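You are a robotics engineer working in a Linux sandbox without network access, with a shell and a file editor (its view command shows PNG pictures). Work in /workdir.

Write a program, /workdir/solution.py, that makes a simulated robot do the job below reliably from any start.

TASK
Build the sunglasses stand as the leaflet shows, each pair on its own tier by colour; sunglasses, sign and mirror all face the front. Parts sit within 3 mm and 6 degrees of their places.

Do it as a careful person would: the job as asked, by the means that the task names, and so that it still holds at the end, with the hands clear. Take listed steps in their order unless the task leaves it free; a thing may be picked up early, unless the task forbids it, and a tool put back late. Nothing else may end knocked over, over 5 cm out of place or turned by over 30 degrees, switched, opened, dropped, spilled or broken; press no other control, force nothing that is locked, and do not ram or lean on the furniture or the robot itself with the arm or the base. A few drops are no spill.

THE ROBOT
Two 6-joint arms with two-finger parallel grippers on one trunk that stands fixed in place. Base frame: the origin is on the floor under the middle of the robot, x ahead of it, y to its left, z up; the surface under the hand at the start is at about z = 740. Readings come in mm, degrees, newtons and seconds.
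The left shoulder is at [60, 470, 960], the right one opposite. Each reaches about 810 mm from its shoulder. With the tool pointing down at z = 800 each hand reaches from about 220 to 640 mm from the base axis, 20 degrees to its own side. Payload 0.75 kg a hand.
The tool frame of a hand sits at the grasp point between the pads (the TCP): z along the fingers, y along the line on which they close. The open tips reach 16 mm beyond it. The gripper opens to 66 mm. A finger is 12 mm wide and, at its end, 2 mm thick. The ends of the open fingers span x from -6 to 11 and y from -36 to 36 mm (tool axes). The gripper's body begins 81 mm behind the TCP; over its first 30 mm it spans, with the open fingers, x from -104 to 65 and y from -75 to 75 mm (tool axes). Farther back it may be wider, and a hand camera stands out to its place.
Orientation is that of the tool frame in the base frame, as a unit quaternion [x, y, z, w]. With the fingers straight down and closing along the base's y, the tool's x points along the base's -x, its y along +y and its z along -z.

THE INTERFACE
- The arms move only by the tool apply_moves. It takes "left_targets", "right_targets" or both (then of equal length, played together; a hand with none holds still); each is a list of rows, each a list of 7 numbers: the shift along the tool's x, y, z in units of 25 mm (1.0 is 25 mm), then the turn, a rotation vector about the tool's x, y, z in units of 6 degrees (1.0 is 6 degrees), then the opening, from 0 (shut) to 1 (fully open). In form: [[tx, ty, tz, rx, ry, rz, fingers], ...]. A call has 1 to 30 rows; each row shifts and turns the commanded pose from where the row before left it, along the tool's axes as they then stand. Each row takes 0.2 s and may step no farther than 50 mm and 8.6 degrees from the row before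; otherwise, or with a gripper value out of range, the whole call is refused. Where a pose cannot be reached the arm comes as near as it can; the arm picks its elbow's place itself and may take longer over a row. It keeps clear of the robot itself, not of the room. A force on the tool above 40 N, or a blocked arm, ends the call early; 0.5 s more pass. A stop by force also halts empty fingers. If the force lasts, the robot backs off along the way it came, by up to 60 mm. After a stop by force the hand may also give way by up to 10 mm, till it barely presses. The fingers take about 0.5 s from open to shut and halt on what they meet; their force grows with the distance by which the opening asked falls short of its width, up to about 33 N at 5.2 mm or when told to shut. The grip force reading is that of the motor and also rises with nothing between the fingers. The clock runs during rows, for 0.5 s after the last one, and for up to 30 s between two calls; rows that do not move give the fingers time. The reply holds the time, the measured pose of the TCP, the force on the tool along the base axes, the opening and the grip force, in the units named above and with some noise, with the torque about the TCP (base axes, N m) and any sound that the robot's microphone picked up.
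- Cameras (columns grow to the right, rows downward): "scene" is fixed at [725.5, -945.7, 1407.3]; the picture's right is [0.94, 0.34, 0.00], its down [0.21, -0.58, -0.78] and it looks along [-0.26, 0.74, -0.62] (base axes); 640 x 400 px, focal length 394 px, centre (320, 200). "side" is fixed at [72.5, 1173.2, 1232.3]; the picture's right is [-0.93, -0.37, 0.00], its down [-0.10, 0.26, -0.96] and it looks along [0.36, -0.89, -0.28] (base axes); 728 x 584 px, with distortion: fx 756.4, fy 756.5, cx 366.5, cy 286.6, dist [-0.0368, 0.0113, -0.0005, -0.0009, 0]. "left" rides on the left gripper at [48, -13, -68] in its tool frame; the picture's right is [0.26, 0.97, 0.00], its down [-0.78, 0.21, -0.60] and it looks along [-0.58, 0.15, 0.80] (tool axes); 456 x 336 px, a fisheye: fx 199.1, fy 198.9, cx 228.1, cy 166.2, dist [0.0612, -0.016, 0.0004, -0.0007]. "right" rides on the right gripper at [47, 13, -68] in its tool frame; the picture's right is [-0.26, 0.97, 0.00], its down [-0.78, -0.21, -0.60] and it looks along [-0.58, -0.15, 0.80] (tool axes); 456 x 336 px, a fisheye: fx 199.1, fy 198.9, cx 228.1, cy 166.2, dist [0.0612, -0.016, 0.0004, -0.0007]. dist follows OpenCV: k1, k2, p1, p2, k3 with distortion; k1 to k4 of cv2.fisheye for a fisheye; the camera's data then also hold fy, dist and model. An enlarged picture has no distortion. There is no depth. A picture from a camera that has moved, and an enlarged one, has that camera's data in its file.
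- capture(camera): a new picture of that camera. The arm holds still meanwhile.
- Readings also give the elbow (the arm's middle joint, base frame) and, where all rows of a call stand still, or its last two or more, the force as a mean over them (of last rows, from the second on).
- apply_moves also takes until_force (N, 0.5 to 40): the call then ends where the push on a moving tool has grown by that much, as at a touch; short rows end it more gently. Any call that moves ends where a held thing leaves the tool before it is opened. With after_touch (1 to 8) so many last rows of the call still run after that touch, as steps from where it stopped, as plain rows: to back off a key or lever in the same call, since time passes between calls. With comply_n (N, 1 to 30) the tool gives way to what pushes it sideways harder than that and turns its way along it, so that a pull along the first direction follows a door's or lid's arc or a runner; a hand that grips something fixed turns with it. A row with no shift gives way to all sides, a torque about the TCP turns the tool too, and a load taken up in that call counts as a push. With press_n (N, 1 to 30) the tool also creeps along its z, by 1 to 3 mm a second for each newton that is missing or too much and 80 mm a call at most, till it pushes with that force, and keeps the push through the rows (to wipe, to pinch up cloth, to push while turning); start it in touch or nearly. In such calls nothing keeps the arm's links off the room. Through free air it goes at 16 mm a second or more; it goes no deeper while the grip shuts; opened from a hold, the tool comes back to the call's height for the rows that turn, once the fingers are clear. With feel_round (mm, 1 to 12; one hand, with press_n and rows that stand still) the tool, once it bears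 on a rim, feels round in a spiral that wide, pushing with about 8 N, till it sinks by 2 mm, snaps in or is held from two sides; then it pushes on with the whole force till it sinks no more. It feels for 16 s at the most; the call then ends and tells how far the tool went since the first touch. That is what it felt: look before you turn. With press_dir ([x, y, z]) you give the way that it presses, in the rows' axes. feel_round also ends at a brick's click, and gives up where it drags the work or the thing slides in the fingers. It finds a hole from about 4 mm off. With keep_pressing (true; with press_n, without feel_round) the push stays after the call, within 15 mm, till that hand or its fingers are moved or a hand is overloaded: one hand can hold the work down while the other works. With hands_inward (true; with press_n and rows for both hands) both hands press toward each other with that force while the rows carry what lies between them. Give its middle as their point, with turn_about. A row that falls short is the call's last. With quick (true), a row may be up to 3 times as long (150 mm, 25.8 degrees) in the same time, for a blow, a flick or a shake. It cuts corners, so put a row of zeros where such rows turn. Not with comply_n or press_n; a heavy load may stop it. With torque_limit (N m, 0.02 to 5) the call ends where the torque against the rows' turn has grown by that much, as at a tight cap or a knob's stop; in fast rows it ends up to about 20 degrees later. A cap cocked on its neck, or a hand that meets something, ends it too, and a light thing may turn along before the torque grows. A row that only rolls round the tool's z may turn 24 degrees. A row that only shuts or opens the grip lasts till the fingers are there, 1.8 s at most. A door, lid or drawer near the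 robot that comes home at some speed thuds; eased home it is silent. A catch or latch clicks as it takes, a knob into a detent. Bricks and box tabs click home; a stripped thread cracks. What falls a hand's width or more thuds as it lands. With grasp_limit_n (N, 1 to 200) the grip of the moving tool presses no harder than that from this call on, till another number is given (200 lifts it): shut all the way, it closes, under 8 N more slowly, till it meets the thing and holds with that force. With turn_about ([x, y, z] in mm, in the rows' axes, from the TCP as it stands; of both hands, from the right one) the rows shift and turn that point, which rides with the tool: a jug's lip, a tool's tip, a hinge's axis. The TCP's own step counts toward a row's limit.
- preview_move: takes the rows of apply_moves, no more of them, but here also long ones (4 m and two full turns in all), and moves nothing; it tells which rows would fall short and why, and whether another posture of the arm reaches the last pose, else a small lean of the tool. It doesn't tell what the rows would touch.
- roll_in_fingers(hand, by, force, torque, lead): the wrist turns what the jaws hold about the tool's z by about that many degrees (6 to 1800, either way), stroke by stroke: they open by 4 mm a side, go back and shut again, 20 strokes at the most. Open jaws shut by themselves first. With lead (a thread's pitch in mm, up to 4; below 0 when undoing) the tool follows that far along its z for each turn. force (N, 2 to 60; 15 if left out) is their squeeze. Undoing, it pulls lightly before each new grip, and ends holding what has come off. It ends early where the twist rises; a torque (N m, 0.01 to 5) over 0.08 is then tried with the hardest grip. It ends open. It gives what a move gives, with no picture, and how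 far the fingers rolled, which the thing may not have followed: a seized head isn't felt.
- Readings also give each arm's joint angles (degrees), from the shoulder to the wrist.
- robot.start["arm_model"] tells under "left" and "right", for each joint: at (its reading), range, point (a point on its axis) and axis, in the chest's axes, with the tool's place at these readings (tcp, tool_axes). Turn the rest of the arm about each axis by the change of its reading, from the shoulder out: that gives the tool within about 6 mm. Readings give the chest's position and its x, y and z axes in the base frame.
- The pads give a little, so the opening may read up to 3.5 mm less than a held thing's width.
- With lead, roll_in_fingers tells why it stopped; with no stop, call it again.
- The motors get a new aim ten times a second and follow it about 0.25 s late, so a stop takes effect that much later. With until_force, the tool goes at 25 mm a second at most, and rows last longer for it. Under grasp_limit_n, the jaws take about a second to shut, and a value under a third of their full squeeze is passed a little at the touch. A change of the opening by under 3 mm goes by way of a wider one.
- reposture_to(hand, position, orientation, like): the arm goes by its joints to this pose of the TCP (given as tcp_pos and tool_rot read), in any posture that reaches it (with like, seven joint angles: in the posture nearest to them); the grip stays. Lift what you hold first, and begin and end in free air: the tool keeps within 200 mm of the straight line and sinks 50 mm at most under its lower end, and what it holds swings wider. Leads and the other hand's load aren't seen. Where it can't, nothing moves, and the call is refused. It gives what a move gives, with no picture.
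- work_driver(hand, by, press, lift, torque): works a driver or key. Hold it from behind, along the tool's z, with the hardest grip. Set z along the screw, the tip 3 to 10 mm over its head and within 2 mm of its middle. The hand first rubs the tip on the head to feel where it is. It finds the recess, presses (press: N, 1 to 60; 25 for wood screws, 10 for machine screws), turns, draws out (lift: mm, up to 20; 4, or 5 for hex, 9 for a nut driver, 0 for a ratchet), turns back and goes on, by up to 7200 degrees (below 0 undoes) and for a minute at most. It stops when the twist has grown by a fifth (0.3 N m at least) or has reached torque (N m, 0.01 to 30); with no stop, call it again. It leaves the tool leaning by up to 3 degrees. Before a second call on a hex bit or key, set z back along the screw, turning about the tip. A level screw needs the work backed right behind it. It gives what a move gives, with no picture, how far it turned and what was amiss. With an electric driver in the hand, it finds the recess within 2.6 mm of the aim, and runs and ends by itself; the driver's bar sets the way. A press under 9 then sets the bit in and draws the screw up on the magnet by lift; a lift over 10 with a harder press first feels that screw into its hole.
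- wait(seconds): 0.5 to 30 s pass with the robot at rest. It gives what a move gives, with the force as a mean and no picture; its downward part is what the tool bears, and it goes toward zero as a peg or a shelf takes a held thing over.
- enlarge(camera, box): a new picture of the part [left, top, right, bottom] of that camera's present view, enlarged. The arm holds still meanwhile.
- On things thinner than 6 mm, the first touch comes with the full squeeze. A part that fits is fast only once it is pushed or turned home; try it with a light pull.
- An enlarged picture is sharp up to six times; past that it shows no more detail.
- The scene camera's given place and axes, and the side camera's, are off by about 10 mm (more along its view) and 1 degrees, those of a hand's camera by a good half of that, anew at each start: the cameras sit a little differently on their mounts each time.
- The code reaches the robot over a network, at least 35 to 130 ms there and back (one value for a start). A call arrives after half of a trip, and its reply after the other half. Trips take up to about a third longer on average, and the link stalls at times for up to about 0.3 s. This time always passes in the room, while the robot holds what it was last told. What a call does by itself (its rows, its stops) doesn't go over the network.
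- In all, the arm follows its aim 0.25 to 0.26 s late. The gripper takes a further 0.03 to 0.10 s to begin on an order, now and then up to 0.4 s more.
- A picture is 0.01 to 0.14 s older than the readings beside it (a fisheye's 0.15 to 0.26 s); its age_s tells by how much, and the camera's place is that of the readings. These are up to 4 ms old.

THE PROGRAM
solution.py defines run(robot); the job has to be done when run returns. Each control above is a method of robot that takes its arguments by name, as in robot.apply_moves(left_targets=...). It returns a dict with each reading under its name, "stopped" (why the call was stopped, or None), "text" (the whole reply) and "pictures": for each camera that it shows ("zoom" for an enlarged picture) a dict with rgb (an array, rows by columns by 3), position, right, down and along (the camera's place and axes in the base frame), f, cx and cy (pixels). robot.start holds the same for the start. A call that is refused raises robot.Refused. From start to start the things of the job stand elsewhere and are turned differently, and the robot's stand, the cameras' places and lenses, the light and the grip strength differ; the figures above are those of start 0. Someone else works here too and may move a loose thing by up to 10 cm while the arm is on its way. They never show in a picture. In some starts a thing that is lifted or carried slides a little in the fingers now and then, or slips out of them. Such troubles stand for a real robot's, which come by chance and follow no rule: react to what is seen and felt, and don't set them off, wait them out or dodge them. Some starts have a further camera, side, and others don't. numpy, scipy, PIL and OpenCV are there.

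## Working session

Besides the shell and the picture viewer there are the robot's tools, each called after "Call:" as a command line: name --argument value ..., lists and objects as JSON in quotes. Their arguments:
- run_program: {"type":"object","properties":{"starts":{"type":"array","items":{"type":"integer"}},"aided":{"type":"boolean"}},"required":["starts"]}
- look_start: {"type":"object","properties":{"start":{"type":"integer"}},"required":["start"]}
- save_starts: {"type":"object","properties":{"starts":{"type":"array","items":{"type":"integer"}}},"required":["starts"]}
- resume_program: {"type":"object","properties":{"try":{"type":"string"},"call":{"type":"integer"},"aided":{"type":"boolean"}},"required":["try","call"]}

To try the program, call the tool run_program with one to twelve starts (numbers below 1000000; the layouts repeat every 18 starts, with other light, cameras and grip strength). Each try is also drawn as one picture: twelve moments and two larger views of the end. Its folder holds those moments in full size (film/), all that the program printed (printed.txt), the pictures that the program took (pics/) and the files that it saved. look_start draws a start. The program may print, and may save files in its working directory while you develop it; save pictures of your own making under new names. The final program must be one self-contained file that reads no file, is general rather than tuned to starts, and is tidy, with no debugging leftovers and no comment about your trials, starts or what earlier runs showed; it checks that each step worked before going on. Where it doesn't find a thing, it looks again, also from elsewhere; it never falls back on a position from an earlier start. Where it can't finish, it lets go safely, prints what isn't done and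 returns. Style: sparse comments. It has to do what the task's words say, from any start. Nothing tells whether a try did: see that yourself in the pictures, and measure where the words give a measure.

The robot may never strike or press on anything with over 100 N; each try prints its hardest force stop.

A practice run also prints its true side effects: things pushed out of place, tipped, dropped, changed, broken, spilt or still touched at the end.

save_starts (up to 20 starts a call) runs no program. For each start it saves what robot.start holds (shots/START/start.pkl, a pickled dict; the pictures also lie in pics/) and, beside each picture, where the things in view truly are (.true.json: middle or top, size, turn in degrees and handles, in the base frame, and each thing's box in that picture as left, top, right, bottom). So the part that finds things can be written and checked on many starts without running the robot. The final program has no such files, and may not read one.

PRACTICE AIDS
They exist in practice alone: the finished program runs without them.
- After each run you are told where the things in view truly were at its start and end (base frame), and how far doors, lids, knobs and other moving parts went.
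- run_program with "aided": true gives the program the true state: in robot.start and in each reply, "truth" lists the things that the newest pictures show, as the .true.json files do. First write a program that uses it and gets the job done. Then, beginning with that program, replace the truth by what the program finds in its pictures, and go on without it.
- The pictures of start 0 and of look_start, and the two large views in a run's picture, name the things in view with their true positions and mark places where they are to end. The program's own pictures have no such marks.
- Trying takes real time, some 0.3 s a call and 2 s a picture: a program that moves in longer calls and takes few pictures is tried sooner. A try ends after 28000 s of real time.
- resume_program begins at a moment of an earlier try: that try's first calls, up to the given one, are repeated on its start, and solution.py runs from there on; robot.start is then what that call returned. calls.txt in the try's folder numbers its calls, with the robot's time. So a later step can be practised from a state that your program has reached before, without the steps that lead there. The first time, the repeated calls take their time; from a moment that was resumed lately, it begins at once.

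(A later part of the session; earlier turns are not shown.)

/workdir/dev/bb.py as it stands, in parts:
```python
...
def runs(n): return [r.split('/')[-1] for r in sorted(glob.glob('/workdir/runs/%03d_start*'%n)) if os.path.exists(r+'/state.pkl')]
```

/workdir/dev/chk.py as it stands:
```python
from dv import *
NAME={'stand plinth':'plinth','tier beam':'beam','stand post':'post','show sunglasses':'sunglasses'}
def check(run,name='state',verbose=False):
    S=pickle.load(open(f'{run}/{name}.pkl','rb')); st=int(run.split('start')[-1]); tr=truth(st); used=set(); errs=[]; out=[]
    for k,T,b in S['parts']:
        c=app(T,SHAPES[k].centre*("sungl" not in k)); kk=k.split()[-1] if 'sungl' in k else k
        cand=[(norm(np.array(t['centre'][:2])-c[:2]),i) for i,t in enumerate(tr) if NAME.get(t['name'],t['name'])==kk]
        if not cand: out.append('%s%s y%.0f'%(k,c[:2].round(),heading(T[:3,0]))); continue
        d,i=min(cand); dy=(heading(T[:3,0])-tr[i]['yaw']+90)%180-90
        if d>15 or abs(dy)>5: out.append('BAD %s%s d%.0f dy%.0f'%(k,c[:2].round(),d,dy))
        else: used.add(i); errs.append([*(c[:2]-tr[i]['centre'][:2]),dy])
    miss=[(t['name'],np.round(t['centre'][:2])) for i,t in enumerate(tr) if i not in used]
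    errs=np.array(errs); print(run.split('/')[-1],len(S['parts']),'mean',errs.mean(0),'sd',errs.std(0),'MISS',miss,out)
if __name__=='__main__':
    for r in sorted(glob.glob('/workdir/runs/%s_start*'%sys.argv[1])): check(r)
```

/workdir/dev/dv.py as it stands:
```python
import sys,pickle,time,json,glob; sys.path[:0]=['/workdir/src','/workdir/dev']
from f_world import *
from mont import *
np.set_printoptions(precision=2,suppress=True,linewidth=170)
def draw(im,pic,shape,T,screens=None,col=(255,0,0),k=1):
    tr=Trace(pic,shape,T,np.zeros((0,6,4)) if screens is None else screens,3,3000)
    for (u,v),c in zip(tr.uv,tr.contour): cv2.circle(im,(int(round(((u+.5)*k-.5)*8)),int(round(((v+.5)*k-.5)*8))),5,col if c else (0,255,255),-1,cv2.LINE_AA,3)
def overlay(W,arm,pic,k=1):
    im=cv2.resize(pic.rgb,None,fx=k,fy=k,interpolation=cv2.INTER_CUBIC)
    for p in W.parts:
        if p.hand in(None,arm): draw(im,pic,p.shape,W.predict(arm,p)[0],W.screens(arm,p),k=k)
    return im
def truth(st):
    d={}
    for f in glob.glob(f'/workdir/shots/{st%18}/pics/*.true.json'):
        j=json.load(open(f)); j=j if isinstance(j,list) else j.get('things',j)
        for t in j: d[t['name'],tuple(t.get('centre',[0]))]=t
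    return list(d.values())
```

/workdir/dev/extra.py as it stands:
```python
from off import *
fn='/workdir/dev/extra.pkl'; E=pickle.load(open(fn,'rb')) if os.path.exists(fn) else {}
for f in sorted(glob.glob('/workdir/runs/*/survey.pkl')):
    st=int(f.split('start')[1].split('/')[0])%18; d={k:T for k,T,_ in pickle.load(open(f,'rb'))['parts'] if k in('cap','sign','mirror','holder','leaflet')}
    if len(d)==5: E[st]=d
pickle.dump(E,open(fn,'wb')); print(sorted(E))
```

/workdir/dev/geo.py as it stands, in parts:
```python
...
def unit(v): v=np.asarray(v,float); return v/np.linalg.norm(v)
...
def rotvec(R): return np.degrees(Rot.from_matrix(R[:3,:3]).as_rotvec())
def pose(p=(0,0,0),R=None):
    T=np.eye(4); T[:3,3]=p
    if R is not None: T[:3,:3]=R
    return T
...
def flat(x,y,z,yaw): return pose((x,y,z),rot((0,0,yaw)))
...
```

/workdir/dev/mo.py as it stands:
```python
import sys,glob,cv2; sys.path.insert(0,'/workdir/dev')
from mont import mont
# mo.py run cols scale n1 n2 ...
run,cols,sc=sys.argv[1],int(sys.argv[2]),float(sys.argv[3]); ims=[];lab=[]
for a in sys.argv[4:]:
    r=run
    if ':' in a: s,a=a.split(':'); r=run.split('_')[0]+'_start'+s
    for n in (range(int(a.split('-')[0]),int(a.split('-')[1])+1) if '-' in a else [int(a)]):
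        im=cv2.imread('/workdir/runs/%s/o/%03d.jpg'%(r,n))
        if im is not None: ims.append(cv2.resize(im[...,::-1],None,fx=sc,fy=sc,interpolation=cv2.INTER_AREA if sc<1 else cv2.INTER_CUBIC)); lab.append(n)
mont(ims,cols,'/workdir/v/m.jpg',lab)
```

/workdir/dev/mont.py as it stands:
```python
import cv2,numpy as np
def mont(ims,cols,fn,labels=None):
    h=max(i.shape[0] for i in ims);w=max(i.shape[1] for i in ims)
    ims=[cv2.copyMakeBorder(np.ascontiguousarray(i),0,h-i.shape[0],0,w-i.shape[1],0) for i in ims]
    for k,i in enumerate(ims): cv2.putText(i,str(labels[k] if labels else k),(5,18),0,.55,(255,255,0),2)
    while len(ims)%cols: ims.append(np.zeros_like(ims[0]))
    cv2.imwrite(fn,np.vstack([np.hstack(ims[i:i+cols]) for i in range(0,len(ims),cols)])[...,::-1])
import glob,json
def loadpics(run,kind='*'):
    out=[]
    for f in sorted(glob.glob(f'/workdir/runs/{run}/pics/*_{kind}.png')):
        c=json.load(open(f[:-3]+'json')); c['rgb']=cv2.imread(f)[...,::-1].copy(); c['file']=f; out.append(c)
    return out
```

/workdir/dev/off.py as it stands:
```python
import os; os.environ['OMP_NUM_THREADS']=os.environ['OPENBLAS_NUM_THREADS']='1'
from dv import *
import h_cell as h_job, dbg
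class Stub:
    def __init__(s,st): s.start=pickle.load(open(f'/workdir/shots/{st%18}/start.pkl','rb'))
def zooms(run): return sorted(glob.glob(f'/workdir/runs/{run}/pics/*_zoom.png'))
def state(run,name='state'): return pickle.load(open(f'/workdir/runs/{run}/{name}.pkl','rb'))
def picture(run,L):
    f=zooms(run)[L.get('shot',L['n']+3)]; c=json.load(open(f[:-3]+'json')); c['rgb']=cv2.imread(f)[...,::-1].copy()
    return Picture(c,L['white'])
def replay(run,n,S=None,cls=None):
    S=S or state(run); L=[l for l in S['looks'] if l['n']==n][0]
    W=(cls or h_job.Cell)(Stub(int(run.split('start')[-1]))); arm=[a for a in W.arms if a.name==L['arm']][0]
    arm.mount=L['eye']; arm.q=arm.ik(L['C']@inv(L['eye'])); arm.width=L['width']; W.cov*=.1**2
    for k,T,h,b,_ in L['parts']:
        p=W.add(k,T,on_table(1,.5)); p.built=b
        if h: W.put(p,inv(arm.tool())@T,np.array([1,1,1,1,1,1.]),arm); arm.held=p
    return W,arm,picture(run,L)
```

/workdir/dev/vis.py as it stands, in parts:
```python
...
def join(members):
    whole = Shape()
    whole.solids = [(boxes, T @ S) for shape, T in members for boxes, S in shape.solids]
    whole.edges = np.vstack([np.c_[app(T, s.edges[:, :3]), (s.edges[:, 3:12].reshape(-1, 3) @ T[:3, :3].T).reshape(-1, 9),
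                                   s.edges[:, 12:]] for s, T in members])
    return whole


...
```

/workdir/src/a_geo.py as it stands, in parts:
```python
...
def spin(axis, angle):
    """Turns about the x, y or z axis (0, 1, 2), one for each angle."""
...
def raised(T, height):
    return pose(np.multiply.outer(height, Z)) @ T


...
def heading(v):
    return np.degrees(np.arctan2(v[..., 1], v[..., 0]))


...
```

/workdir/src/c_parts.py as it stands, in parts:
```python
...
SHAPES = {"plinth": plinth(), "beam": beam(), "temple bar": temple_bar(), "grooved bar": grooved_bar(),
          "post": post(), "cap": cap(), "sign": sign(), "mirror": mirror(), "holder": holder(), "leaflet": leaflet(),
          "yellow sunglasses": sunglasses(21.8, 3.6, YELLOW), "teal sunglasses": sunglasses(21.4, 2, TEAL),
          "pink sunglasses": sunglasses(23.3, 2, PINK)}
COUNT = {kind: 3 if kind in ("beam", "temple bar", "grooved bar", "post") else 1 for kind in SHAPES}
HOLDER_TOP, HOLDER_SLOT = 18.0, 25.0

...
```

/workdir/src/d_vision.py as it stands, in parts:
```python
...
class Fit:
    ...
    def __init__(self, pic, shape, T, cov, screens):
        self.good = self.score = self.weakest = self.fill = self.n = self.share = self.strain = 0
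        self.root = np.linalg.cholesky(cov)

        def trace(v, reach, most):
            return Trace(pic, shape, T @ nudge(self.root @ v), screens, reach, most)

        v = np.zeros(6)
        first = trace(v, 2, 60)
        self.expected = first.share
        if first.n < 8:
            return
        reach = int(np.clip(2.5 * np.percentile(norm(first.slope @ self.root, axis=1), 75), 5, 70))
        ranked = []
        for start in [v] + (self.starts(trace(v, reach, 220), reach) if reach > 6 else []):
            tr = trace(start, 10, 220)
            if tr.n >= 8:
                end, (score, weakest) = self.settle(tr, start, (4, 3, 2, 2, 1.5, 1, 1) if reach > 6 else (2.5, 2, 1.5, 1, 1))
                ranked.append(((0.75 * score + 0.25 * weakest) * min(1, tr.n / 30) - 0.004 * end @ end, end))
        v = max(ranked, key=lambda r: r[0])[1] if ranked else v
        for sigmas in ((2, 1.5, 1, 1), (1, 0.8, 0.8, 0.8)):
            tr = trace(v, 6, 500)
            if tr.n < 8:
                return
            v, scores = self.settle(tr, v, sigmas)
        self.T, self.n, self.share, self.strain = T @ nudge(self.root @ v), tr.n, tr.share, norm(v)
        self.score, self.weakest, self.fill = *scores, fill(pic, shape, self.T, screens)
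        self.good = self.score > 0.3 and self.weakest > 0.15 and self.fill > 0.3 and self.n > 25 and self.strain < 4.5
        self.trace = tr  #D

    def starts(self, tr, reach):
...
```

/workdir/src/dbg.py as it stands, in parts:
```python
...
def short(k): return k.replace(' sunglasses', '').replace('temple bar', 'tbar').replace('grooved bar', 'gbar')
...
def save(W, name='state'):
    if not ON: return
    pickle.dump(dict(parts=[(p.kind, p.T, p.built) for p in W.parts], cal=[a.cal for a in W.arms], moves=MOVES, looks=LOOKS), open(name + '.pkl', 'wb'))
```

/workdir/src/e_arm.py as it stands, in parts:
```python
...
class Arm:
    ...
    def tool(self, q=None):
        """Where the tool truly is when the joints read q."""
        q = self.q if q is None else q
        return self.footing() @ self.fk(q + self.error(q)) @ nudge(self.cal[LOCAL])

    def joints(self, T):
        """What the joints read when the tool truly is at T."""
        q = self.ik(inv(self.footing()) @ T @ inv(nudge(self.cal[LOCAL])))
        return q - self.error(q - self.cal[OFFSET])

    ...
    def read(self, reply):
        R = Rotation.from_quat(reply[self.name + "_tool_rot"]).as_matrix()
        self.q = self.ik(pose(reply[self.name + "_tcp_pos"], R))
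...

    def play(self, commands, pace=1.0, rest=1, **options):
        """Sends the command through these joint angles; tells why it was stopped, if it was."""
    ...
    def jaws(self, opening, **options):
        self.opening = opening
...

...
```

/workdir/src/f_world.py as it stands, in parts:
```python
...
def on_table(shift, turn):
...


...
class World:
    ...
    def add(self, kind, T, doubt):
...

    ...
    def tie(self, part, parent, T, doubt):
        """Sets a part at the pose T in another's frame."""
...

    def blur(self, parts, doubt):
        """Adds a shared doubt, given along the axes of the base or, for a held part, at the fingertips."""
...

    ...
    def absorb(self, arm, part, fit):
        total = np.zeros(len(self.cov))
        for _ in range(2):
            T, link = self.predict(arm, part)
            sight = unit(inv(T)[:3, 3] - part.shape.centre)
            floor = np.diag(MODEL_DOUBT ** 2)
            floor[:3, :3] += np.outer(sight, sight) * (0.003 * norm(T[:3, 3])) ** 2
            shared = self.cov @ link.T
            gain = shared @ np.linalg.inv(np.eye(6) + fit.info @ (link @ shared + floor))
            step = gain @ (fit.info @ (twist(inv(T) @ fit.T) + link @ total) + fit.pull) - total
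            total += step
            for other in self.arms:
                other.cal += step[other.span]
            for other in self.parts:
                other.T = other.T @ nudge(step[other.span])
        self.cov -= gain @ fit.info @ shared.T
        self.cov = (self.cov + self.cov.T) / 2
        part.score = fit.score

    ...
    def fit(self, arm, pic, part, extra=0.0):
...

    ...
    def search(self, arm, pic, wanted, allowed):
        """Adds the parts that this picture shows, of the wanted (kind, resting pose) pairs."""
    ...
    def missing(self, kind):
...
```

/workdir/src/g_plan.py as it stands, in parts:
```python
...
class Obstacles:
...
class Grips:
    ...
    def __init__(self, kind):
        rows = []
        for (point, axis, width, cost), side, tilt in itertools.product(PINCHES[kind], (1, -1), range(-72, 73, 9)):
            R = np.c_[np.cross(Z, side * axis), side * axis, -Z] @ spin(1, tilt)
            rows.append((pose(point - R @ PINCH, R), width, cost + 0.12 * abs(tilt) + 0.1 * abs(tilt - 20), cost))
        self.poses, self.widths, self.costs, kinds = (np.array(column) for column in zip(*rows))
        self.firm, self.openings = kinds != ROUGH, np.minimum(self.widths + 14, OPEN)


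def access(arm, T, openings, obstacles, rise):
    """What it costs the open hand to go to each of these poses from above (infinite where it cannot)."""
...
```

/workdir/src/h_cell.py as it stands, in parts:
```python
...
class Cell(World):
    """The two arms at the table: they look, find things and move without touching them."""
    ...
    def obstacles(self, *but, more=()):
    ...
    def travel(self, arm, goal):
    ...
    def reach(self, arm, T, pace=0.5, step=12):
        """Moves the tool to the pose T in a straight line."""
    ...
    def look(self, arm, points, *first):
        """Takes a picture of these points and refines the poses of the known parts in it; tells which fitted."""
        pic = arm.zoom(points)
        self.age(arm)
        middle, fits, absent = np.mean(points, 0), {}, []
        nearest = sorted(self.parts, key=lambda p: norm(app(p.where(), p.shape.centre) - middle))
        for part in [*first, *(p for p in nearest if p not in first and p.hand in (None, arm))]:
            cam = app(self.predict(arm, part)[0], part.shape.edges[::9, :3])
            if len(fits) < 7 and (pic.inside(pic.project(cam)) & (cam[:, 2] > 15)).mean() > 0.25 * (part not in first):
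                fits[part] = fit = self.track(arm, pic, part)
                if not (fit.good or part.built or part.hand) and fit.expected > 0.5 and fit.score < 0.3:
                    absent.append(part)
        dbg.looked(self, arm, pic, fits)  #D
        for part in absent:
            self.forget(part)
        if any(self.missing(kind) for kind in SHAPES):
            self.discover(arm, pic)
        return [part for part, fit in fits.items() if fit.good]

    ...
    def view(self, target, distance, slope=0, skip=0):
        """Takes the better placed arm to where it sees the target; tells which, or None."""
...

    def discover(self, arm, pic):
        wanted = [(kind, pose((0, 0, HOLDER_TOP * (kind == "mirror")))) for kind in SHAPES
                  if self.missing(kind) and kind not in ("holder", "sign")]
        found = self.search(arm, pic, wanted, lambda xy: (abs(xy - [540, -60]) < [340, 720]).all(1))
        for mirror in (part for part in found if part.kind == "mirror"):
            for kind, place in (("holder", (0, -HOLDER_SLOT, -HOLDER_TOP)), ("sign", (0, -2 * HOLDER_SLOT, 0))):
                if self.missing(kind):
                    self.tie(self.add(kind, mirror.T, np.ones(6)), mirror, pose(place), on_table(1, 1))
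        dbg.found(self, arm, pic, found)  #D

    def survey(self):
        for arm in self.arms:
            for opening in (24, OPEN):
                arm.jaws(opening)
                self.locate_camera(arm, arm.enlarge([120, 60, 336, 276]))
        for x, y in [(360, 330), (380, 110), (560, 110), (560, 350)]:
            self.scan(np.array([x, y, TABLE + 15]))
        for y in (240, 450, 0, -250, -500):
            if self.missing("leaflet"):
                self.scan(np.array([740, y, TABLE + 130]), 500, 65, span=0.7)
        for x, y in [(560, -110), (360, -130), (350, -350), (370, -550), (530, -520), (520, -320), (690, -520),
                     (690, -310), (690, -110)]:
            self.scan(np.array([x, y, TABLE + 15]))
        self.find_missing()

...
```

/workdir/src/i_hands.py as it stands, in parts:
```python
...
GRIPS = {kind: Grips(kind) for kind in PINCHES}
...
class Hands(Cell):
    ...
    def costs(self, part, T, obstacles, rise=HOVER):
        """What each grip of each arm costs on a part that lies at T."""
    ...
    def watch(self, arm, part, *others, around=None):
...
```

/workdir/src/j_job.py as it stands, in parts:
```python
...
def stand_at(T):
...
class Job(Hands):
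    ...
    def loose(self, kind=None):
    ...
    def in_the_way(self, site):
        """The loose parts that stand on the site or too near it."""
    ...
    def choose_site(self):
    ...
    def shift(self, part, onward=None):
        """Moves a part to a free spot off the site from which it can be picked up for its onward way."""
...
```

View /workdir/v/m.jpg

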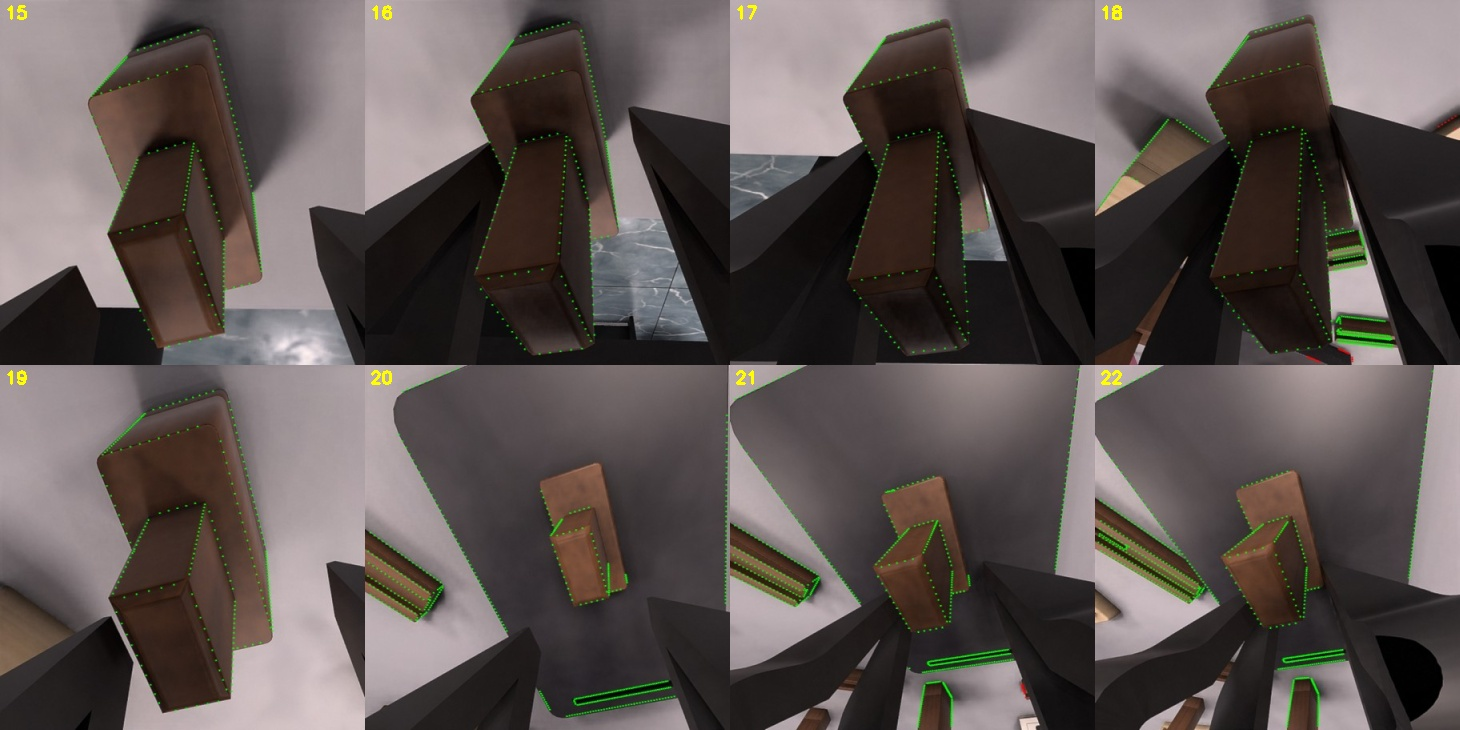

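```bash
cd /workdir/dev; python - <<'E'
from bb import *
for r in runs(10):
    S=state(r); W=h_job.Cell(Stub(0)); 
    for m in S['moves'][-4:]:
        a=[a for a in W.arms if a.name==m['arm']][0]
        print(r,'from',a.fk(m['start'])[:3,3],'goal',a.fk(m['path'][-1])[:3,3],'got',a.fk(m['q'])[:3,3],'F',m['force'],len(m['path']))
E
python - <<'E'
import cv2
a=cv2.imread('/workdir/start0/pics/000_scene.png'); print(a.shape)
E
```

```text
010_start28 from [436.27 -80.13 803.34] goal [439.09 -77.96 786.16] got [439.37 -76.43 786.94] F [-1.7 -1.3  2. ] 2
010_start28 from [439.05 -76.39 786.9 ] goal [439.14 -78.09 781.69] got [440.27 -79.43 782.74] F [1.1 1.6 2.6] 1
010_start28 from [440.17 -79.03 782.64] goal [440.53 -79.78 827.5 ] got [432.67 -90.53 788.64] F [  7.2   8.1 -20.4] 4
010_start28 from [432.5  -90.33 788.9 ] goal [371.71 -74.26 818.9 ] got [423.47 -99.13 792.84] F [ 0.3  0.8 -7.3] 2
010_start29 from [501.01   3.   807.34] goal [499.5    3.7  784.13] got [500.31   3.51 784.84] F [-7.2 -6.2  2.1] 2
010_start29 from [499.53   3.74 785.08] goal [499.19   4.2  778.62] got [500.01   3.81 779.24] F [-6.8 -6.2  2.1] 1
010_start29 from [500.11   4.01 779.24] goal [499.68   4.47 824.49] got [492.31  -3.49 780.44] F [ 13.7  11.  -18. ] 4
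010_start29 from [491.59  -3.25 780.38] goal [ 360.29 -113.36  812.44] got [483.11  -9.49 783.24] F [-1.6 -1.5 -0.2] 3
(400, 640, 3)
```

View /workdir/start0/pics/000_scene.png

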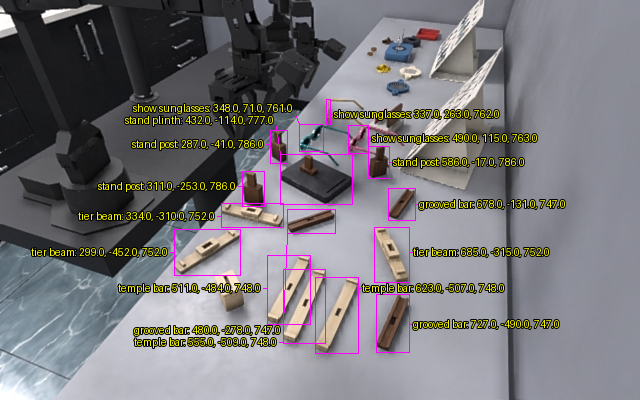

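```bash
cd /workdir
cd src; sed -i 's/range(-72, 73, 9)/range(-99, 100, 9)/' g_plan.py; cd ../dev; python extra.py; cat > p2.py <<'E'
from off import *
from j_job import *
W=h_job.Cell(Stub(0))
for st in range(18):
    t=[t for t in truth(st) if 'plinth' in t['name']][0]
    S=stand_at(flat(*t['centre'][:2],TABLE,t['yaw'])); row=[]
    for i,(k,par,pl,d) in enumerate(STEPS):
        if not i: continue
        ob=Obstacles(S[:i]); g=GRIPS[k]; s=''
        for arm in W.arms:
            c=(access(arm,S[i][1]@g.poses,g.openings,ob,d+15)); ok=np.isfinite(c)&g.firm
            tl=np.abs(np.degrees(np.arctan2(g.poses[:,2,0],-g.poses[:,2,2])))
            s+='%d'%min(9,tl[ok].min()/9+.1) if ok.any() else '-'
        row.append(dbg.short(k)[:2]+s)
    print('%2d'%st,'%4d %4d %4d'%(*t['centre'][:2],t['yaw']),' '.join(row))
E
python p2.py
```

```text
[0, 1, 2, 3, 5, 6, 7, 8, 9, 10, 11]
 0  432 -114   70 si0- be04 tb02 gb0- ye0- po04 be04 tb02 gb0- te0- po05 be05 tb03 gb0- pi0- po06 ca17 mi29
 1  457  -35  -68 si01 be1- tb-3 gb02 ye02 po12 be2- tb-3 gb02 te02 po23 be2- tb-4 gb03 pi13 po34 ca45 mi96
 2  575   31  -87 si42 be-5 tb-- gb53 ye53 po-5 be-6 tb-- gb63 te64 po96 be97 tb-- gb74 pi75 po-7 ca-8 mi-9
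 3  459  -16  180 si40 be03 tb0- gb21 ye31 po03 be13 tb0- gb31 te42 po14 be24 tb0- gb42 pi53 po35 ca46 mi59
 4  375   -9    8 si0- be00 tb20 gb02 ye02 po00 be10 tb30 gb03 te03 po10 be21 tb40 gb05 pi06 po21 ca42 mi55
 5  452 -144  -87 si04 be0- tb0- gb05 ye05 po07 be0- tb1- gb05 te05 po07 be0- tb2- gb06 pi06 po08 ca29 mi49
 6  466  -90   -1 si0- be04 tb22 gb0- ye0- po04 be04 tb32 gb0- te0- po14 be25 tb43 gb0- pi0- po26 ca47 mi59
 7  631  -99    0 si2- be-- tb-- gb3- ye3- po5- be-- tb-- gb3- te3- po5- be-- tb-- gb4- pi4- po6- ca8- mi8-
 8  494  -95 -176 si14 be0- tb0- gb1- ye16 po06 be07 tb0- gb16 te17 po07 be17 tb0- gb28 pi38 po18 ca39 mi4-
 9  577  121   -5 si-3 be-2 tb-0 gb-2 ye-2 po-1 be-3 tb-1 gb-3 te-3 po-2 be-5 tb-1 gb-4 pi-4 po-3 ca-4 mi-5
10  446  -86   87 si0- be04 tb01 gb05 ye05 po03 be05 tb02 gb06 te06 po04 be06 tb03 gb16 pi27 po05 ca26 mi37
11  499    5   -5 si0- be32 tb-0 gb14 ye24 po42 be43 tb-0 gb24 te25 po43 be54 tb-1 gb35 pi46 po54 ca75 mi96
12  438   26   86 si32 be10 tb00 gb21 ye31 po10 be20 tb00 gb32 te32 po20 be41 tb10 gb43 pi43 po32 ca43 mi54
13  494  -28   -2 si0- be23 tb-0 gb0- ye06 po33 be33 tb-1 gb16 te17 po34 be44 tb-2 gb27 pi28 po45 ca66 mi87
14  432  -35 -100 si00 be03 tb2- gb01 ye01 po03 be13 tb2- gb01 te01 po14 be34 tb3- gb02 pi13 po25 ca46 mi48
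15  611  -65  -93 si2- be5- tb-- gb3- ye3- po5- be6- tb-- gb4- te4- po6- be6- tb-- gb5- pi5- po7- ca8- mi--
16  522  -60    6 si0- be34 tb42 gb0- ye1- po24 be34 tb43 gb1- te1- po35 be55 tb-4 gb2- pi2- po46 ca57 mi6-
17  435 -120  -89 si03 be0- tb0- gb03 ye03 po05 be0- tb1- gb04 te04 po06 be0- tb2- gb05 pi05 po07 ca28 mi49
```

```bash
cd /workdir; cat > dev/x1.py <<'E'
from j_job import *
def run(robot):
    job=Job(robot); job.survey(); dbg.save(job,'survey')
    job.site=job.choose_site()
    while job.in_the_way(job.site):
        job.shift(min(job.in_the_way(job.site), key=lambda p: job.costs(p, p.T, job.obstacles(p)).min()))
    P=job.loose('plinth')[0]; c=job.costs(P,P.T,job.obstacles(P)); a,g=np.unravel_index(c.argmin(),c.shape); arm=job.arms[a]
    G=GRIPS['plinth']; grip=G.poses[g]; arm.opening=G.openings[g]
    job.travel(arm,arm.joints(raised(P.T@grip,55))); job.watch(arm,P)
    job.reach(arm,raised(P.T@grip,5)); job.watch(arm,P); job.reach(arm,P.T@grip); arm.jaws(0)
    C0=arm.fk(arm.command); T0=arm.fk(arm.q); d=unit((job.site[:3,3]-P.T[:3,3])*[1,1,0]); dbg.log('dir',d,arm.name)
    def go(C,tag):
        s=arm.play([arm.ik(C)],pace=.2,rest=2); T=arm.fk(arm.q)
        dbg.log(tag,'moved',T[:3,3]-T0[:3,3],'rot',rotvec(T[:3,:3]@T0[:3,:3].T),'lag',C[:3,3]-T[:3,3],'F',arm.force,round(arm.width,1),s and s[:60]); return s
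    for k in range(1,14):
        C=pose(d*8*k)@C0
        if go(C,'pull %d'%(8*k)): break
    job.blur([P],on_table(40,8)); job.watch(arm,P); dbg.log(P.T[:3,3],heading(P.T[:3,0]))
    C1=pose(arm.fk(arm.q)[:3,3]-T0[:3,3])@C0; go(C1,'relax')
    for k in range(1,11):
        C=pose(C1[:3,3],spin(2,6*k)@C1[:3,:3])
        if go(C,'twist %d'%(6*k)): break
    C=pose(C1[:3,3],arm.fk(arm.q)[:3,:3]); go(C,'relax')
    arm.jaws(50); job.reach(arm,raised(arm.tool(),60)); job.blur([P],on_table(10,25)); job.watch(arm,P); dbg.log(P.T[:3,3],heading(P.T[:3,0])); dbg.save(job)
E
cat > solution.py <<'E'
import os, sys
os.environ['OMP_NUM_THREADS']=os.environ['OPENBLAS_NUM_THREADS']='1'
sys.path[:0]=['/workdir/src','/workdir/dev']
from x1 import run
E
```

```text
(no output)
```

Call:
run_program --starts '[28]'

```text
start 28: the program crashed; ended at 83 s after 66 calls; force stops 0; side effects: none; picture: runs/011_start28/film.png
truly, at the start (base frame, mm): stand plinth middle [446.0, -86.0, 777.0], turned 87.0 degrees; tier beam middle [323.0, -506.0, 752.0], turned 133.0 degrees; grooved bar middle [617.0, 12.0, 747.0], turned -88.0 degrees; temple bar middle [449.0, -490.0, 748.0], turned -79.0 degrees; show sunglasses middle [459.0, 312.0, 762.0], turned -119.0 degrees; stand post middle [519.0, 113.0, 786.0], turned 148.0 degrees; tier beam middle [354.0, -302.0, 752.0], turned -93.0 degrees; grooved bar middle [378.0, -216.0, 747.0], turned -151.0 degrees; temple bar middle [522.0, -429.0, 748.0], turned -99.0 degrees; show sunglasses middle [307.0, 134.0, 761.0], turned -98.0 degrees; stand post middle [609.0, -155.0, 786.0], turned 87.0 degrees; tier beam middle [344.0, -360.0, 752.0], turned -82.0 degrees; grooved bar middle [535.0, -242.0, 747.0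], turned 57.0 degrees; temple bar middle [733.0, -437.0, 748.0], turned 72.0 degrees; show sunglasses middle [446.0, 115.0, 763.0], turned -98.0 degrees; stand post middle [300.0, -138.0, 786.0], turned -74.0 degrees
truly, at the end (base frame, mm): stand plinth middle [446.0, -86.0, 777.0], turned 87.0 degrees; tier beam middle [323.0, -506.0, 752.0], turned 133.0 degrees; grooved bar middle [617.0, 12.0, 747.0], turned -88.0 degrees; temple bar middle [449.0, -490.0, 748.0], turned -79.0 degrees; show sunglasses middle [459.0, 312.0, 762.0], turned -119.0 degrees; stand post middle [519.0, 113.0, 786.0], turned 148.0 degrees; tier beam middle [354.0, -302.0, 752.0], turned -93.0 degrees; grooved bar middle [378.0, -216.0, 747.0], turned -151.0 degrees; temple bar middle [522.0, -429.0, 748.0], turned -99.0 degrees; show sunglasses middle [307.0, 134.0, 761.0], turned -98.0 degrees; stand post middle [609.0, -155.0, 786.0], turned 87.0 degrees; tier beam middle [344.0, -360.0, 752.0], turned -82.0 degrees; grooved bar middle [535.0, -242.0, 747.0], turned 57.0 degrees; temple bar middle [733.0, -437.0, 748.0], turned 72.0 degrees; show sunglasses middle [446.0, 115.0, 763.0], turned -98.0 degrees; stand post middle [295.0, -94.0, 752.0], turned 169.0 degrees
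STOP stopped in row 5 (left hand): the held thing left the tool; the commanded pose is now the measured one []
Traceback (most recent call last):
  File "/workdir/dev/x1.py", line 6, in run
    job.shift(min(job.in_the_way(job.site), key=lambda p: job.costs(p, p.T, job.obstacles(p)).min()))
    ~~~~~~~~~^^^^^^^^^^^^^^^^^^^^^^^^^^^^^^^^^^^^^^^^^^^^^^^^^^^^^^^^^^^^^^^^^^^^^^^^^^^^^^^^^^^^^^^^
  File "/workdir/src/j_job.py", line 60, in shift
    self.pick(part, self.arms[a], g)
    ~~~~~~~~~^^^^^^^^^^^^^^^^^^^^^^^
  File "/workdir/src/i_hands.py", line 51, in pick
    self.reach(arm, raised(arm.tool(), HOVER - 10))
    ~~~~~~~~~~^^^^^^^^^^^^^^^^^^^^^^^^^^^^^^^^^^^^^
  File "/workdir/src/h_cell.py", line 40, in reach
    raise Trouble("the %s arm was stopped" % arm.name)
a_geo.Trouble: the left arm was stopped
```

```bash
cd /workdir/runs; sed -n '/dir /,$p' 011_start28/log.txt | cut -c1-190
```

```text
(no output)
```

```bash
cd /workdir/runs; sed -n '/SHIFT/,$p' 011_start28/log.txt | cut -c1-190; tail -8 011_start28/calls.txt; ls 011_start28/film; cd ../dev;  python - <<'E'
from off import *
r='011_start28'; ims=[cv2.imread(f)[...,::-1] for f in sorted(glob.glob(f'/workdir/runs/{r}/o/*'))[-2:]]
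ims+=[cv2.resize(cv2.imread(f)[...,::-1],None,fx=.7,fy=.7) for f in sorted(glob.glob(f'/workdir/runs/{r}/film/*'))[-1:]]
mont(ims,3,'/workdir/v/m.jpg')
E
```

```text
  77 SHIFT post [ 292.7 -139.7] [327.  273.4] 24
  77 PICK post left 54 [ 292.7 -139.7  740. ] tilt -27.0
  80 L23 l post[0.67 0.57 0.99 n201 s1.6] gbar[0.70 0.45 0.97 n251 s0.7] beam[0.64 0.37 0.98 n136 s0.9]
  83 L24 l post[0.73 0.59 0.99 n180 s1.2] gbar[0.79 0.54 0.73 n41 s0.5] beam[0.54 0.40 0.90 n192 s1.7] beam[0.54 0.34 0.90 n147 s1.3] !gbar[0.00 0.00 0.00 n0 s0.0] tbar[0.67 0.46 0.91 n219 s
  83   at grip [ 0.4  3.6 -0.4]
  84   at grip [-1.   1.1 -4. ]
  85   at grip [-1.2 -0.5 -2.3]
  85   at grip [-0.1 -0.5 -2.3]
  87   width 46.8 48
59 74.7 s apply_moves
60 74.8 s enlarge
61 75.9 s apply_moves
62 76.9 s apply_moves
63 77.8 s apply_moves
64 78.8 s apply_moves
65 80.4 s apply_moves
66 82.8 s apply_moves
00_0s.png
01_7s.png
02_12s.png
03_25s.png
04_32s.png
05_38s.png
06_45s.png
07_52s.png
08_60s.png
09_72s.png
10_78s.png
11_83s.png
```

View /workdir/v/m.jpg

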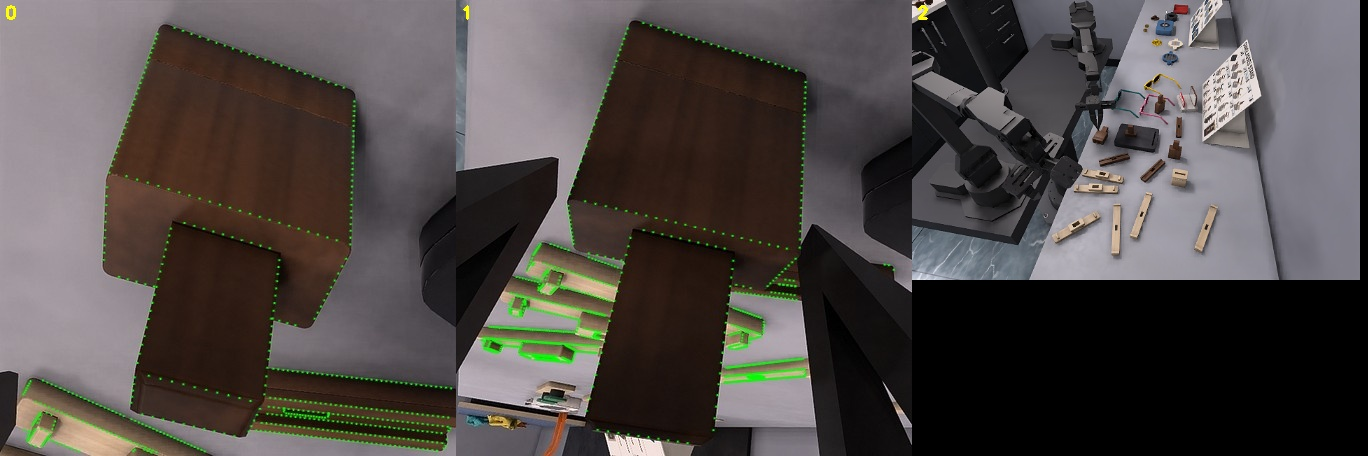

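Call:
run_program --starts '[46]'

```text
start 46: the program ran to its end; ended at 379 s after 247 calls; force stops 0; side effects: none; picture: runs/012_start46/film.png
truly, at the start (base frame, mm): stand plinth middle [446.0, -86.0, 777.0], turned 87.0 degrees; tier beam middle [323.0, -506.0, 752.0], turned 133.0 degrees; grooved bar middle [617.0, 12.0, 747.0], turned -88.0 degrees; temple bar middle [449.0, -490.0, 748.0], turned -79.0 degrees; show sunglasses middle [459.0, 312.0, 762.0], turned -119.0 degrees; stand post middle [519.0, 113.0, 786.0], turned 148.0 degrees; tier beam middle [354.0, -302.0, 752.0], turned -93.0 degrees; grooved bar middle [378.0, -216.0, 747.0], turned -151.0 degrees; temple bar middle [522.0, -429.0, 748.0], turned -99.0 degrees; show sunglasses middle [307.0, 134.0, 761.0], turned -98.0 degrees; stand post middle [609.0, -155.0, 786.0], turned 87.0 degrees; tier beam middle [344.0, -360.0, 752.0], turned -82.0 degrees; grooved bar middle [535.0, -242.0, 747.0], turned 57.0 degrees; temple bar middle [733.0, -437.0, 748.0], turned 72.0 degrees; show sunglasses middle [446.0, 115.0, 763.0], turned -98.0 degrees; stand post middle [300.0, -138.0, 786.0], turned -74.0 degrees
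truly, at the end (base frame, mm): stand plinth middle [352.0, -101.0, 777.0], turned 92.0 degrees; tier beam middle [323.0, -506.0, 752.0], turned 133.0 degrees; grooved bar middle [617.0, 12.0, 747.0], turned -88.0 degrees; temple bar middle [449.0, -490.0, 748.0], turned -79.0 degrees; show sunglasses middle [459.0, 312.0, 762.0], turned -119.0 degrees; stand post middle [519.0, 113.0, 786.0], turned 148.0 degrees; tier beam middle [354.0, -302.0, 752.0], turned -93.0 degrees; grooved bar middle [378.0, -216.0, 747.0], turned -151.0 degrees; temple bar middle [522.0, -429.0, 748.0], turned -99.0 degrees; show sunglasses middle [307.0, 134.0, 761.0], turned -98.0 degrees; stand post middle [609.0, -155.0, 786.0], turned 87.0 degrees; tier beam middle [344.0, -360.0, 752.0], turned -82.0 degrees; grooved bar middle [535.0, -242.0, 747.0], turned 57.0 degrees; temple bar middle [733.0, -437.0, 748.0], turned 72.0 degrees; show sunglasses middle [446.0, 115.0, 763.0], turned -98.0 degrees; stand post middle [611.0, -392.0, 786.0], turned -26.0 degrees
STOP stopped in row 6 (right hand): the held thing left the tool; the commanded pose is now the measured one []
```

```bash
cd /workdir/runs; sed -n '/dir /,$p' 012_start46/log.txt | cut -c1-190; grep -n "forget\|wider" 011_start28/log.txt 012_start46/log.txt
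```

```text
 316 dir [-1.   0.1  0. ] right
 317 pull 8 moved [-0.8 -0.1  0.2] rot [ 0.7 -0.6  0.1] lag [-10.7  -0.9  -2.9] F [11.8  9.7  4.7] 23.4 None
 318 pull 16 moved [-5.5 -2.2  0.2] rot [ 0.6 -0.7 -0.3] lag [-13.9   1.9  -2.9] F [11.5  8.   5.7] 23.4 None
 319 pull 24 moved [-11.   -3.7   0.3] rot [ 0.5 -0.6 -0.7] lag [-16.4   4.   -3. ] F [11.9  8.3  3.6] 23.4 None
 321 pull 32 moved [-16.8  -4.4   0.2] rot [ 0.4 -0.5 -1.1] lag [-18.6   5.4  -2.9] F [10.6  5.9  4.4] 23.4 None
 322 pull 40 moved [-22.4  -4.5   0. ] rot [ 0.4 -0.7 -1.5] lag [-21.    6.1  -2.7] F [11.8  6.5  5.8] 23.4 None
 323 pull 48 moved [-29.9  -4.6   0.3] rot [ 0.4 -0.7 -1.7] lag [-21.4   6.9  -3. ] F [11.   6.3  4.5] 23.4 None
 325 pull 56 moved [-37.5  -4.    0.2] rot [ 0.3 -0.7 -1.9] lag [-21.8   7.   -2.9] F [11.9  5.   5.5] 23.4 None
 326 pull 64 moved [-44.9  -2.9   0.2] rot [ 0.3 -0.6 -2.2] lag [-22.4   6.5  -2.9] F [11.2  4.8  5.6] 23.4 None
 327 pull 72 moved [-51.6  -2.5   0.2] rot [ 0.4 -0.8 -2. ] lag [-23.6   6.8  -2.9] F [11.2  6.3  6.2] 23.4 None
 329 pull 80 moved [-60.1  -1.    0.3] rot [ 0.4 -0.8 -2.2] lag [-23.1   6.   -3. ] F [11.4  5.9  6.2] 23.4 None
 330 pull 88 moved [-70.4   0.6  -0.1] rot [ 0.4 -0.6 -2. ] lag [-20.8   5.   -2.6] F [10.7  4.7  5.2] 23.4 None
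 331 pull 96 moved [-76.7   1.1  -0. ] rot [ 0.4 -0.6 -2.2] lag [-22.5   5.2  -2.7] F [11.1  5.5  5.7] 23.4 None
 332 pull 104 moved [-85.6   2.3  -0.2] rot [ 0.4 -0.6 -2.3] lag [-21.5   4.6  -2.5] F [11.2  4.3  4.6] 23.4 None
 334 L88 r !plinth[0.08 0.06 0.22 n308 s1.0] gbar[0.63 0.52 0.91 n95 s0.6] post[0.79 0.50 0.99 n32 s0.4] !gbar[0.00 0.00 0.00 n0 s0.0] cap[0.76 0.53 0.98 n40 s0.2] !tbar[0.00 0.00 0.00 n0 s0
 334   found 
 334   tried 
 334 [441.1 -86.3 739.8] 87.38975544416809
 335 relax moved [-85.8   1.5  -0.6] rot [ 0.4 -0.3 -2.2] lag [-3.4 -1.3 -1.8] F [-1.7 -3.9  3.8] 23.4 None
 337 twist 6 moved [-85.2   1.7  -0.5] rot [0.4 0.  1.8] lag [-4.  -1.5 -1.9] F [2.2 3.7 6.5] 24.0 None
 339 twist 12 moved [-85.    2.8  -0.7] rot [ 0.5 -0.1  6.9] lag [-4.2 -2.6 -1.7] F [0.7 3.3 8.2] 24.4 None
 341 twist 18 moved [-84.3   2.6  -0.9] rot [ 0.5  0.1 14.2] lag [-4.9 -2.4 -1.5] F [2.6 4.  4.2] 25.3 None
 343 twist 24 moved [-84.    2.8  -0.9] rot [ 0.4 -0.2 20.7] lag [-5.2 -2.6 -1.5] F [2.7 2.4 2.7] 25.7 None
 345 twist 30 moved [-83.9   3.5  -0.8] rot [ 0.5 -0.3 26.9] lag [-5.3 -3.3 -1.6] F [3.4 3.9 2. ] 26.0 None
 347 twist 36 moved [-85.2   4.8  -1.5] rot [ 0.3 -0.3 36.3] lag [-4.  -4.6 -0.9] F [-0.5  0.2  0.3] 0.1 stopped in row 6 (right hand): the held thing left the tool;
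 348 relax moved [-85.4   5.2  -3. ] rot [ 0.5 -0.6 36.2] lag [-3.8 -5.   0.6] F [4.8 5.6 2.9] 0.1 None
 352 L89 r !plinth[0.11 0.05 0.51 n362 s0.5]
 352   forget plinth [441.1 -86.3 739.8]
 352   found 
 352   tried plinth[ 347. -101.][0.58 0.51 0.97] plinth[ 359. -126.][0.30 0.23 0.42]
 352 [441.1 -86.3 739.8] 87.38975544416809
012_start46/log.txt:14:  22   forget holder [644.4 185.5 740. ]
012_start46/log.txt:66:  82   forget sign [617.1 178.1 758. ]
012_start46/log.txt:302: 352   forget plinth [441.1 -86.3 739.8]
```

```bash
cd /workdir/runs; sed -n '10,14p;62,66p' 012_start46/log.txt | cut -c1-260; grep -n "found ." 011_start28/log.txt | cut -c1-160; cd ../dev; python mo.py 012_start46 4 0.8 3 4 5 21
```

```text
  19 L4 l !yellow[0.58 0.47 0.69 n500 s5.5] !sign[0.00 0.00 0.00 n0 s0.0] holder[0.37 0.39 0.66 n86 s0.4] mirror[0.57 0.50 0.90 n115 s0.5]
  19   found 
  19   tried 
  22 L5 l mirror[0.48 0.39 0.89 n236 s0.4] !holder[0.29 0.29 0.81 n210 s1.0] sign[0.55 0.49 0.55 n224 s0.6] post[0.59 0.55 0.96 n128 s0.5] gbar[0.65 0.63 0.89 n418 s0.4]
  22   forget holder [644.4 185.5 740. ]
  76 L21 l 
  76   found 
  76   tried 
  82 L22 r plinth[0.56 0.50 0.98 n438 s1.9] post[0.59 0.49 0.98 n162 s0.8] gbar[0.55 0.48 0.88 n427 s0.5] gbar[0.60 0.57 0.90 n274 s0.6] pink[0.62 0.50 0.40 n207 s1.7] post[0.69 0.59 0.99 n93 s0.7] !sign[0.18 0.13 0.38 n277 s1.1]
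  82   forget sign [617.1 178.1 758. ]
2:  12   found post[525. 105.] 0.54 yellow[460. 305.] 0.72
5:  17   found plinth[436. -93.] 0.68 teal[300. 129.] 0.64 pink[440. 108.] 0.64
8:  21   found gbar[600.  -7.] 0.69 mirror[657. 171.] 0.63
14:  29   found leaflet[705. 121.] 0.79
17:  36   found cap[ 630. -281.] 0.65 post[ 605. -161.] 0.66 gbar[ 530. -248.] 0.67
20:  40   found beam[ 351. -305.] 0.69 post[ 295. -140.] 0.64
23:  43   found beam[ 341. -363.] 0.64 beam[ 320. -511.] 0.59 tbar[ 448. -493.] 0.55
29:  48   found tbar[ 518. -433.] 0.82 tbar[ 731. -440.] 0.63
65:  76   found gbar[ 372. -219.] 0.67
```

View /workdir/v/m.jpg

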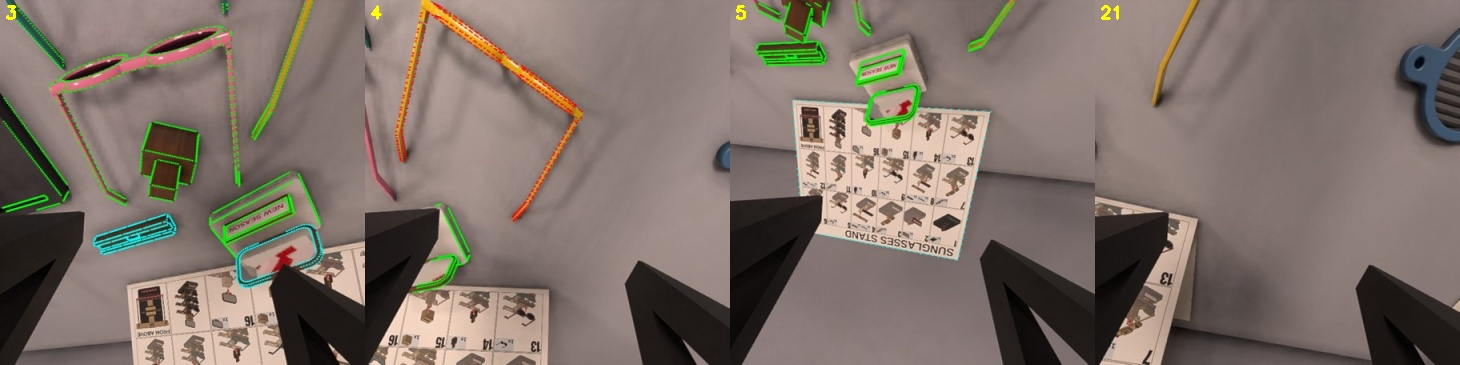

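```bash
cd /workdir/src; python - <<'E'
s=open('h_cell.py').read()
s=s.replace("""                if not (fit.good or part.built or part.hand) and fit.expected > 0.5 and fit.score < 0.3:
                    absent.append(part)
""","""                plain = fit.expected > 0.5 and np.median(cam[:, 2]) < 430 and part.kind not in ("holder", "leaflet")
                if plain and not (fit.good or part.built or part.hand) and fit.score < 0.3:
                    absent.append(part)
""")
a=s.index("    def discover"); b=s.index("    def survey")
s=s[:a]+'''    def discover(self, arm, pic):
        wanted = [(kind, pose((0, 0, HOLDER_TOP * (kind in SLOTS)))) for kind in SHAPES
                  if self.missing(kind) and kind != "holder"]
        found = self.search(arm, pic, wanted, lambda xy: (abs(xy - [540, -60]) < [340, 720]).all(1))
        for part in (part for part in found if part.kind in SLOTS):
            self.parts = [p for p in self.parts if p.kind != "holder"]
            holder = self.add("holder", part.T, np.ones(6))
            self.tie(holder, part, inv(SLOTS[part.kind]), on_table(0.5, 0.5))
            for kind in filter(self.missing, SLOTS):
                self.tie(self.add(kind, part.T, np.ones(6)), holder, SLOTS[kind], on_table(0.5, 0.5))
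        dbg.found(self, arm, pic, found)  #D

'''+s[b:]
open('h_cell.py','w').write(s)
s=open('c_parts.py').read()
s=s.replace("HOLDER_TOP, HOLDER_SLOT = 18.0, 25.0","HOLDER_TOP = 18.0\nSLOTS = {\"sign\": pose((0, -25, HOLDER_TOP)), \"mirror\": pose((0, 25, HOLDER_TOP))}")
open('c_parts.py','w').write(s)
s=open('d_vision.py').read()
s=s.replace("""        self.good = self.score > 0.3 and self.weakest > 0.15 and self.fill > 0.3 and self.n > 25 and self.strain < 4.5
""","""        self.good = self.score > max(0.3, 0.08 * self.strain) and self.weakest > 0.15 and self.fill > 0.3 and self.n > 25
""")
open('d_vision.py','w').write(s)
s=open('f_world.py').read()
s=s.replace("""            floor[:3, :3] += np.outer(sight, sight) * (0.003 * norm(T[:3, 3])) ** 2
""","""            floor[:3, :3] += np.outer(sight, sight) * (0.003 * norm(T[:3, 3])) ** 2
            floor *= max(1, fit.strain / 2.5) ** 4
""")
open('f_world.py','w').write(s)
E
cat > ../dev/x1.py <<'E'
from j_job import *
def run(robot):
    job=Job(robot); job.survey(); dbg.save(job,'survey')
    for kind,d in (('yellow sunglasses',170),('teal sunglasses',170),('pink sunglasses',170),('sign',150),('beam',130),('plinth',200)):
        p=job.loose(kind)[0]
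        for slope,skip in ((0,0),(50,0)):
            try: arm=job.view(app(p.T,p.shape.centre),d*1.3,slope,skip)
            except Trouble: continue
            if arm: job.watch(arm,p)
    dbg.save(job)
E
```

```text
(no output)
```

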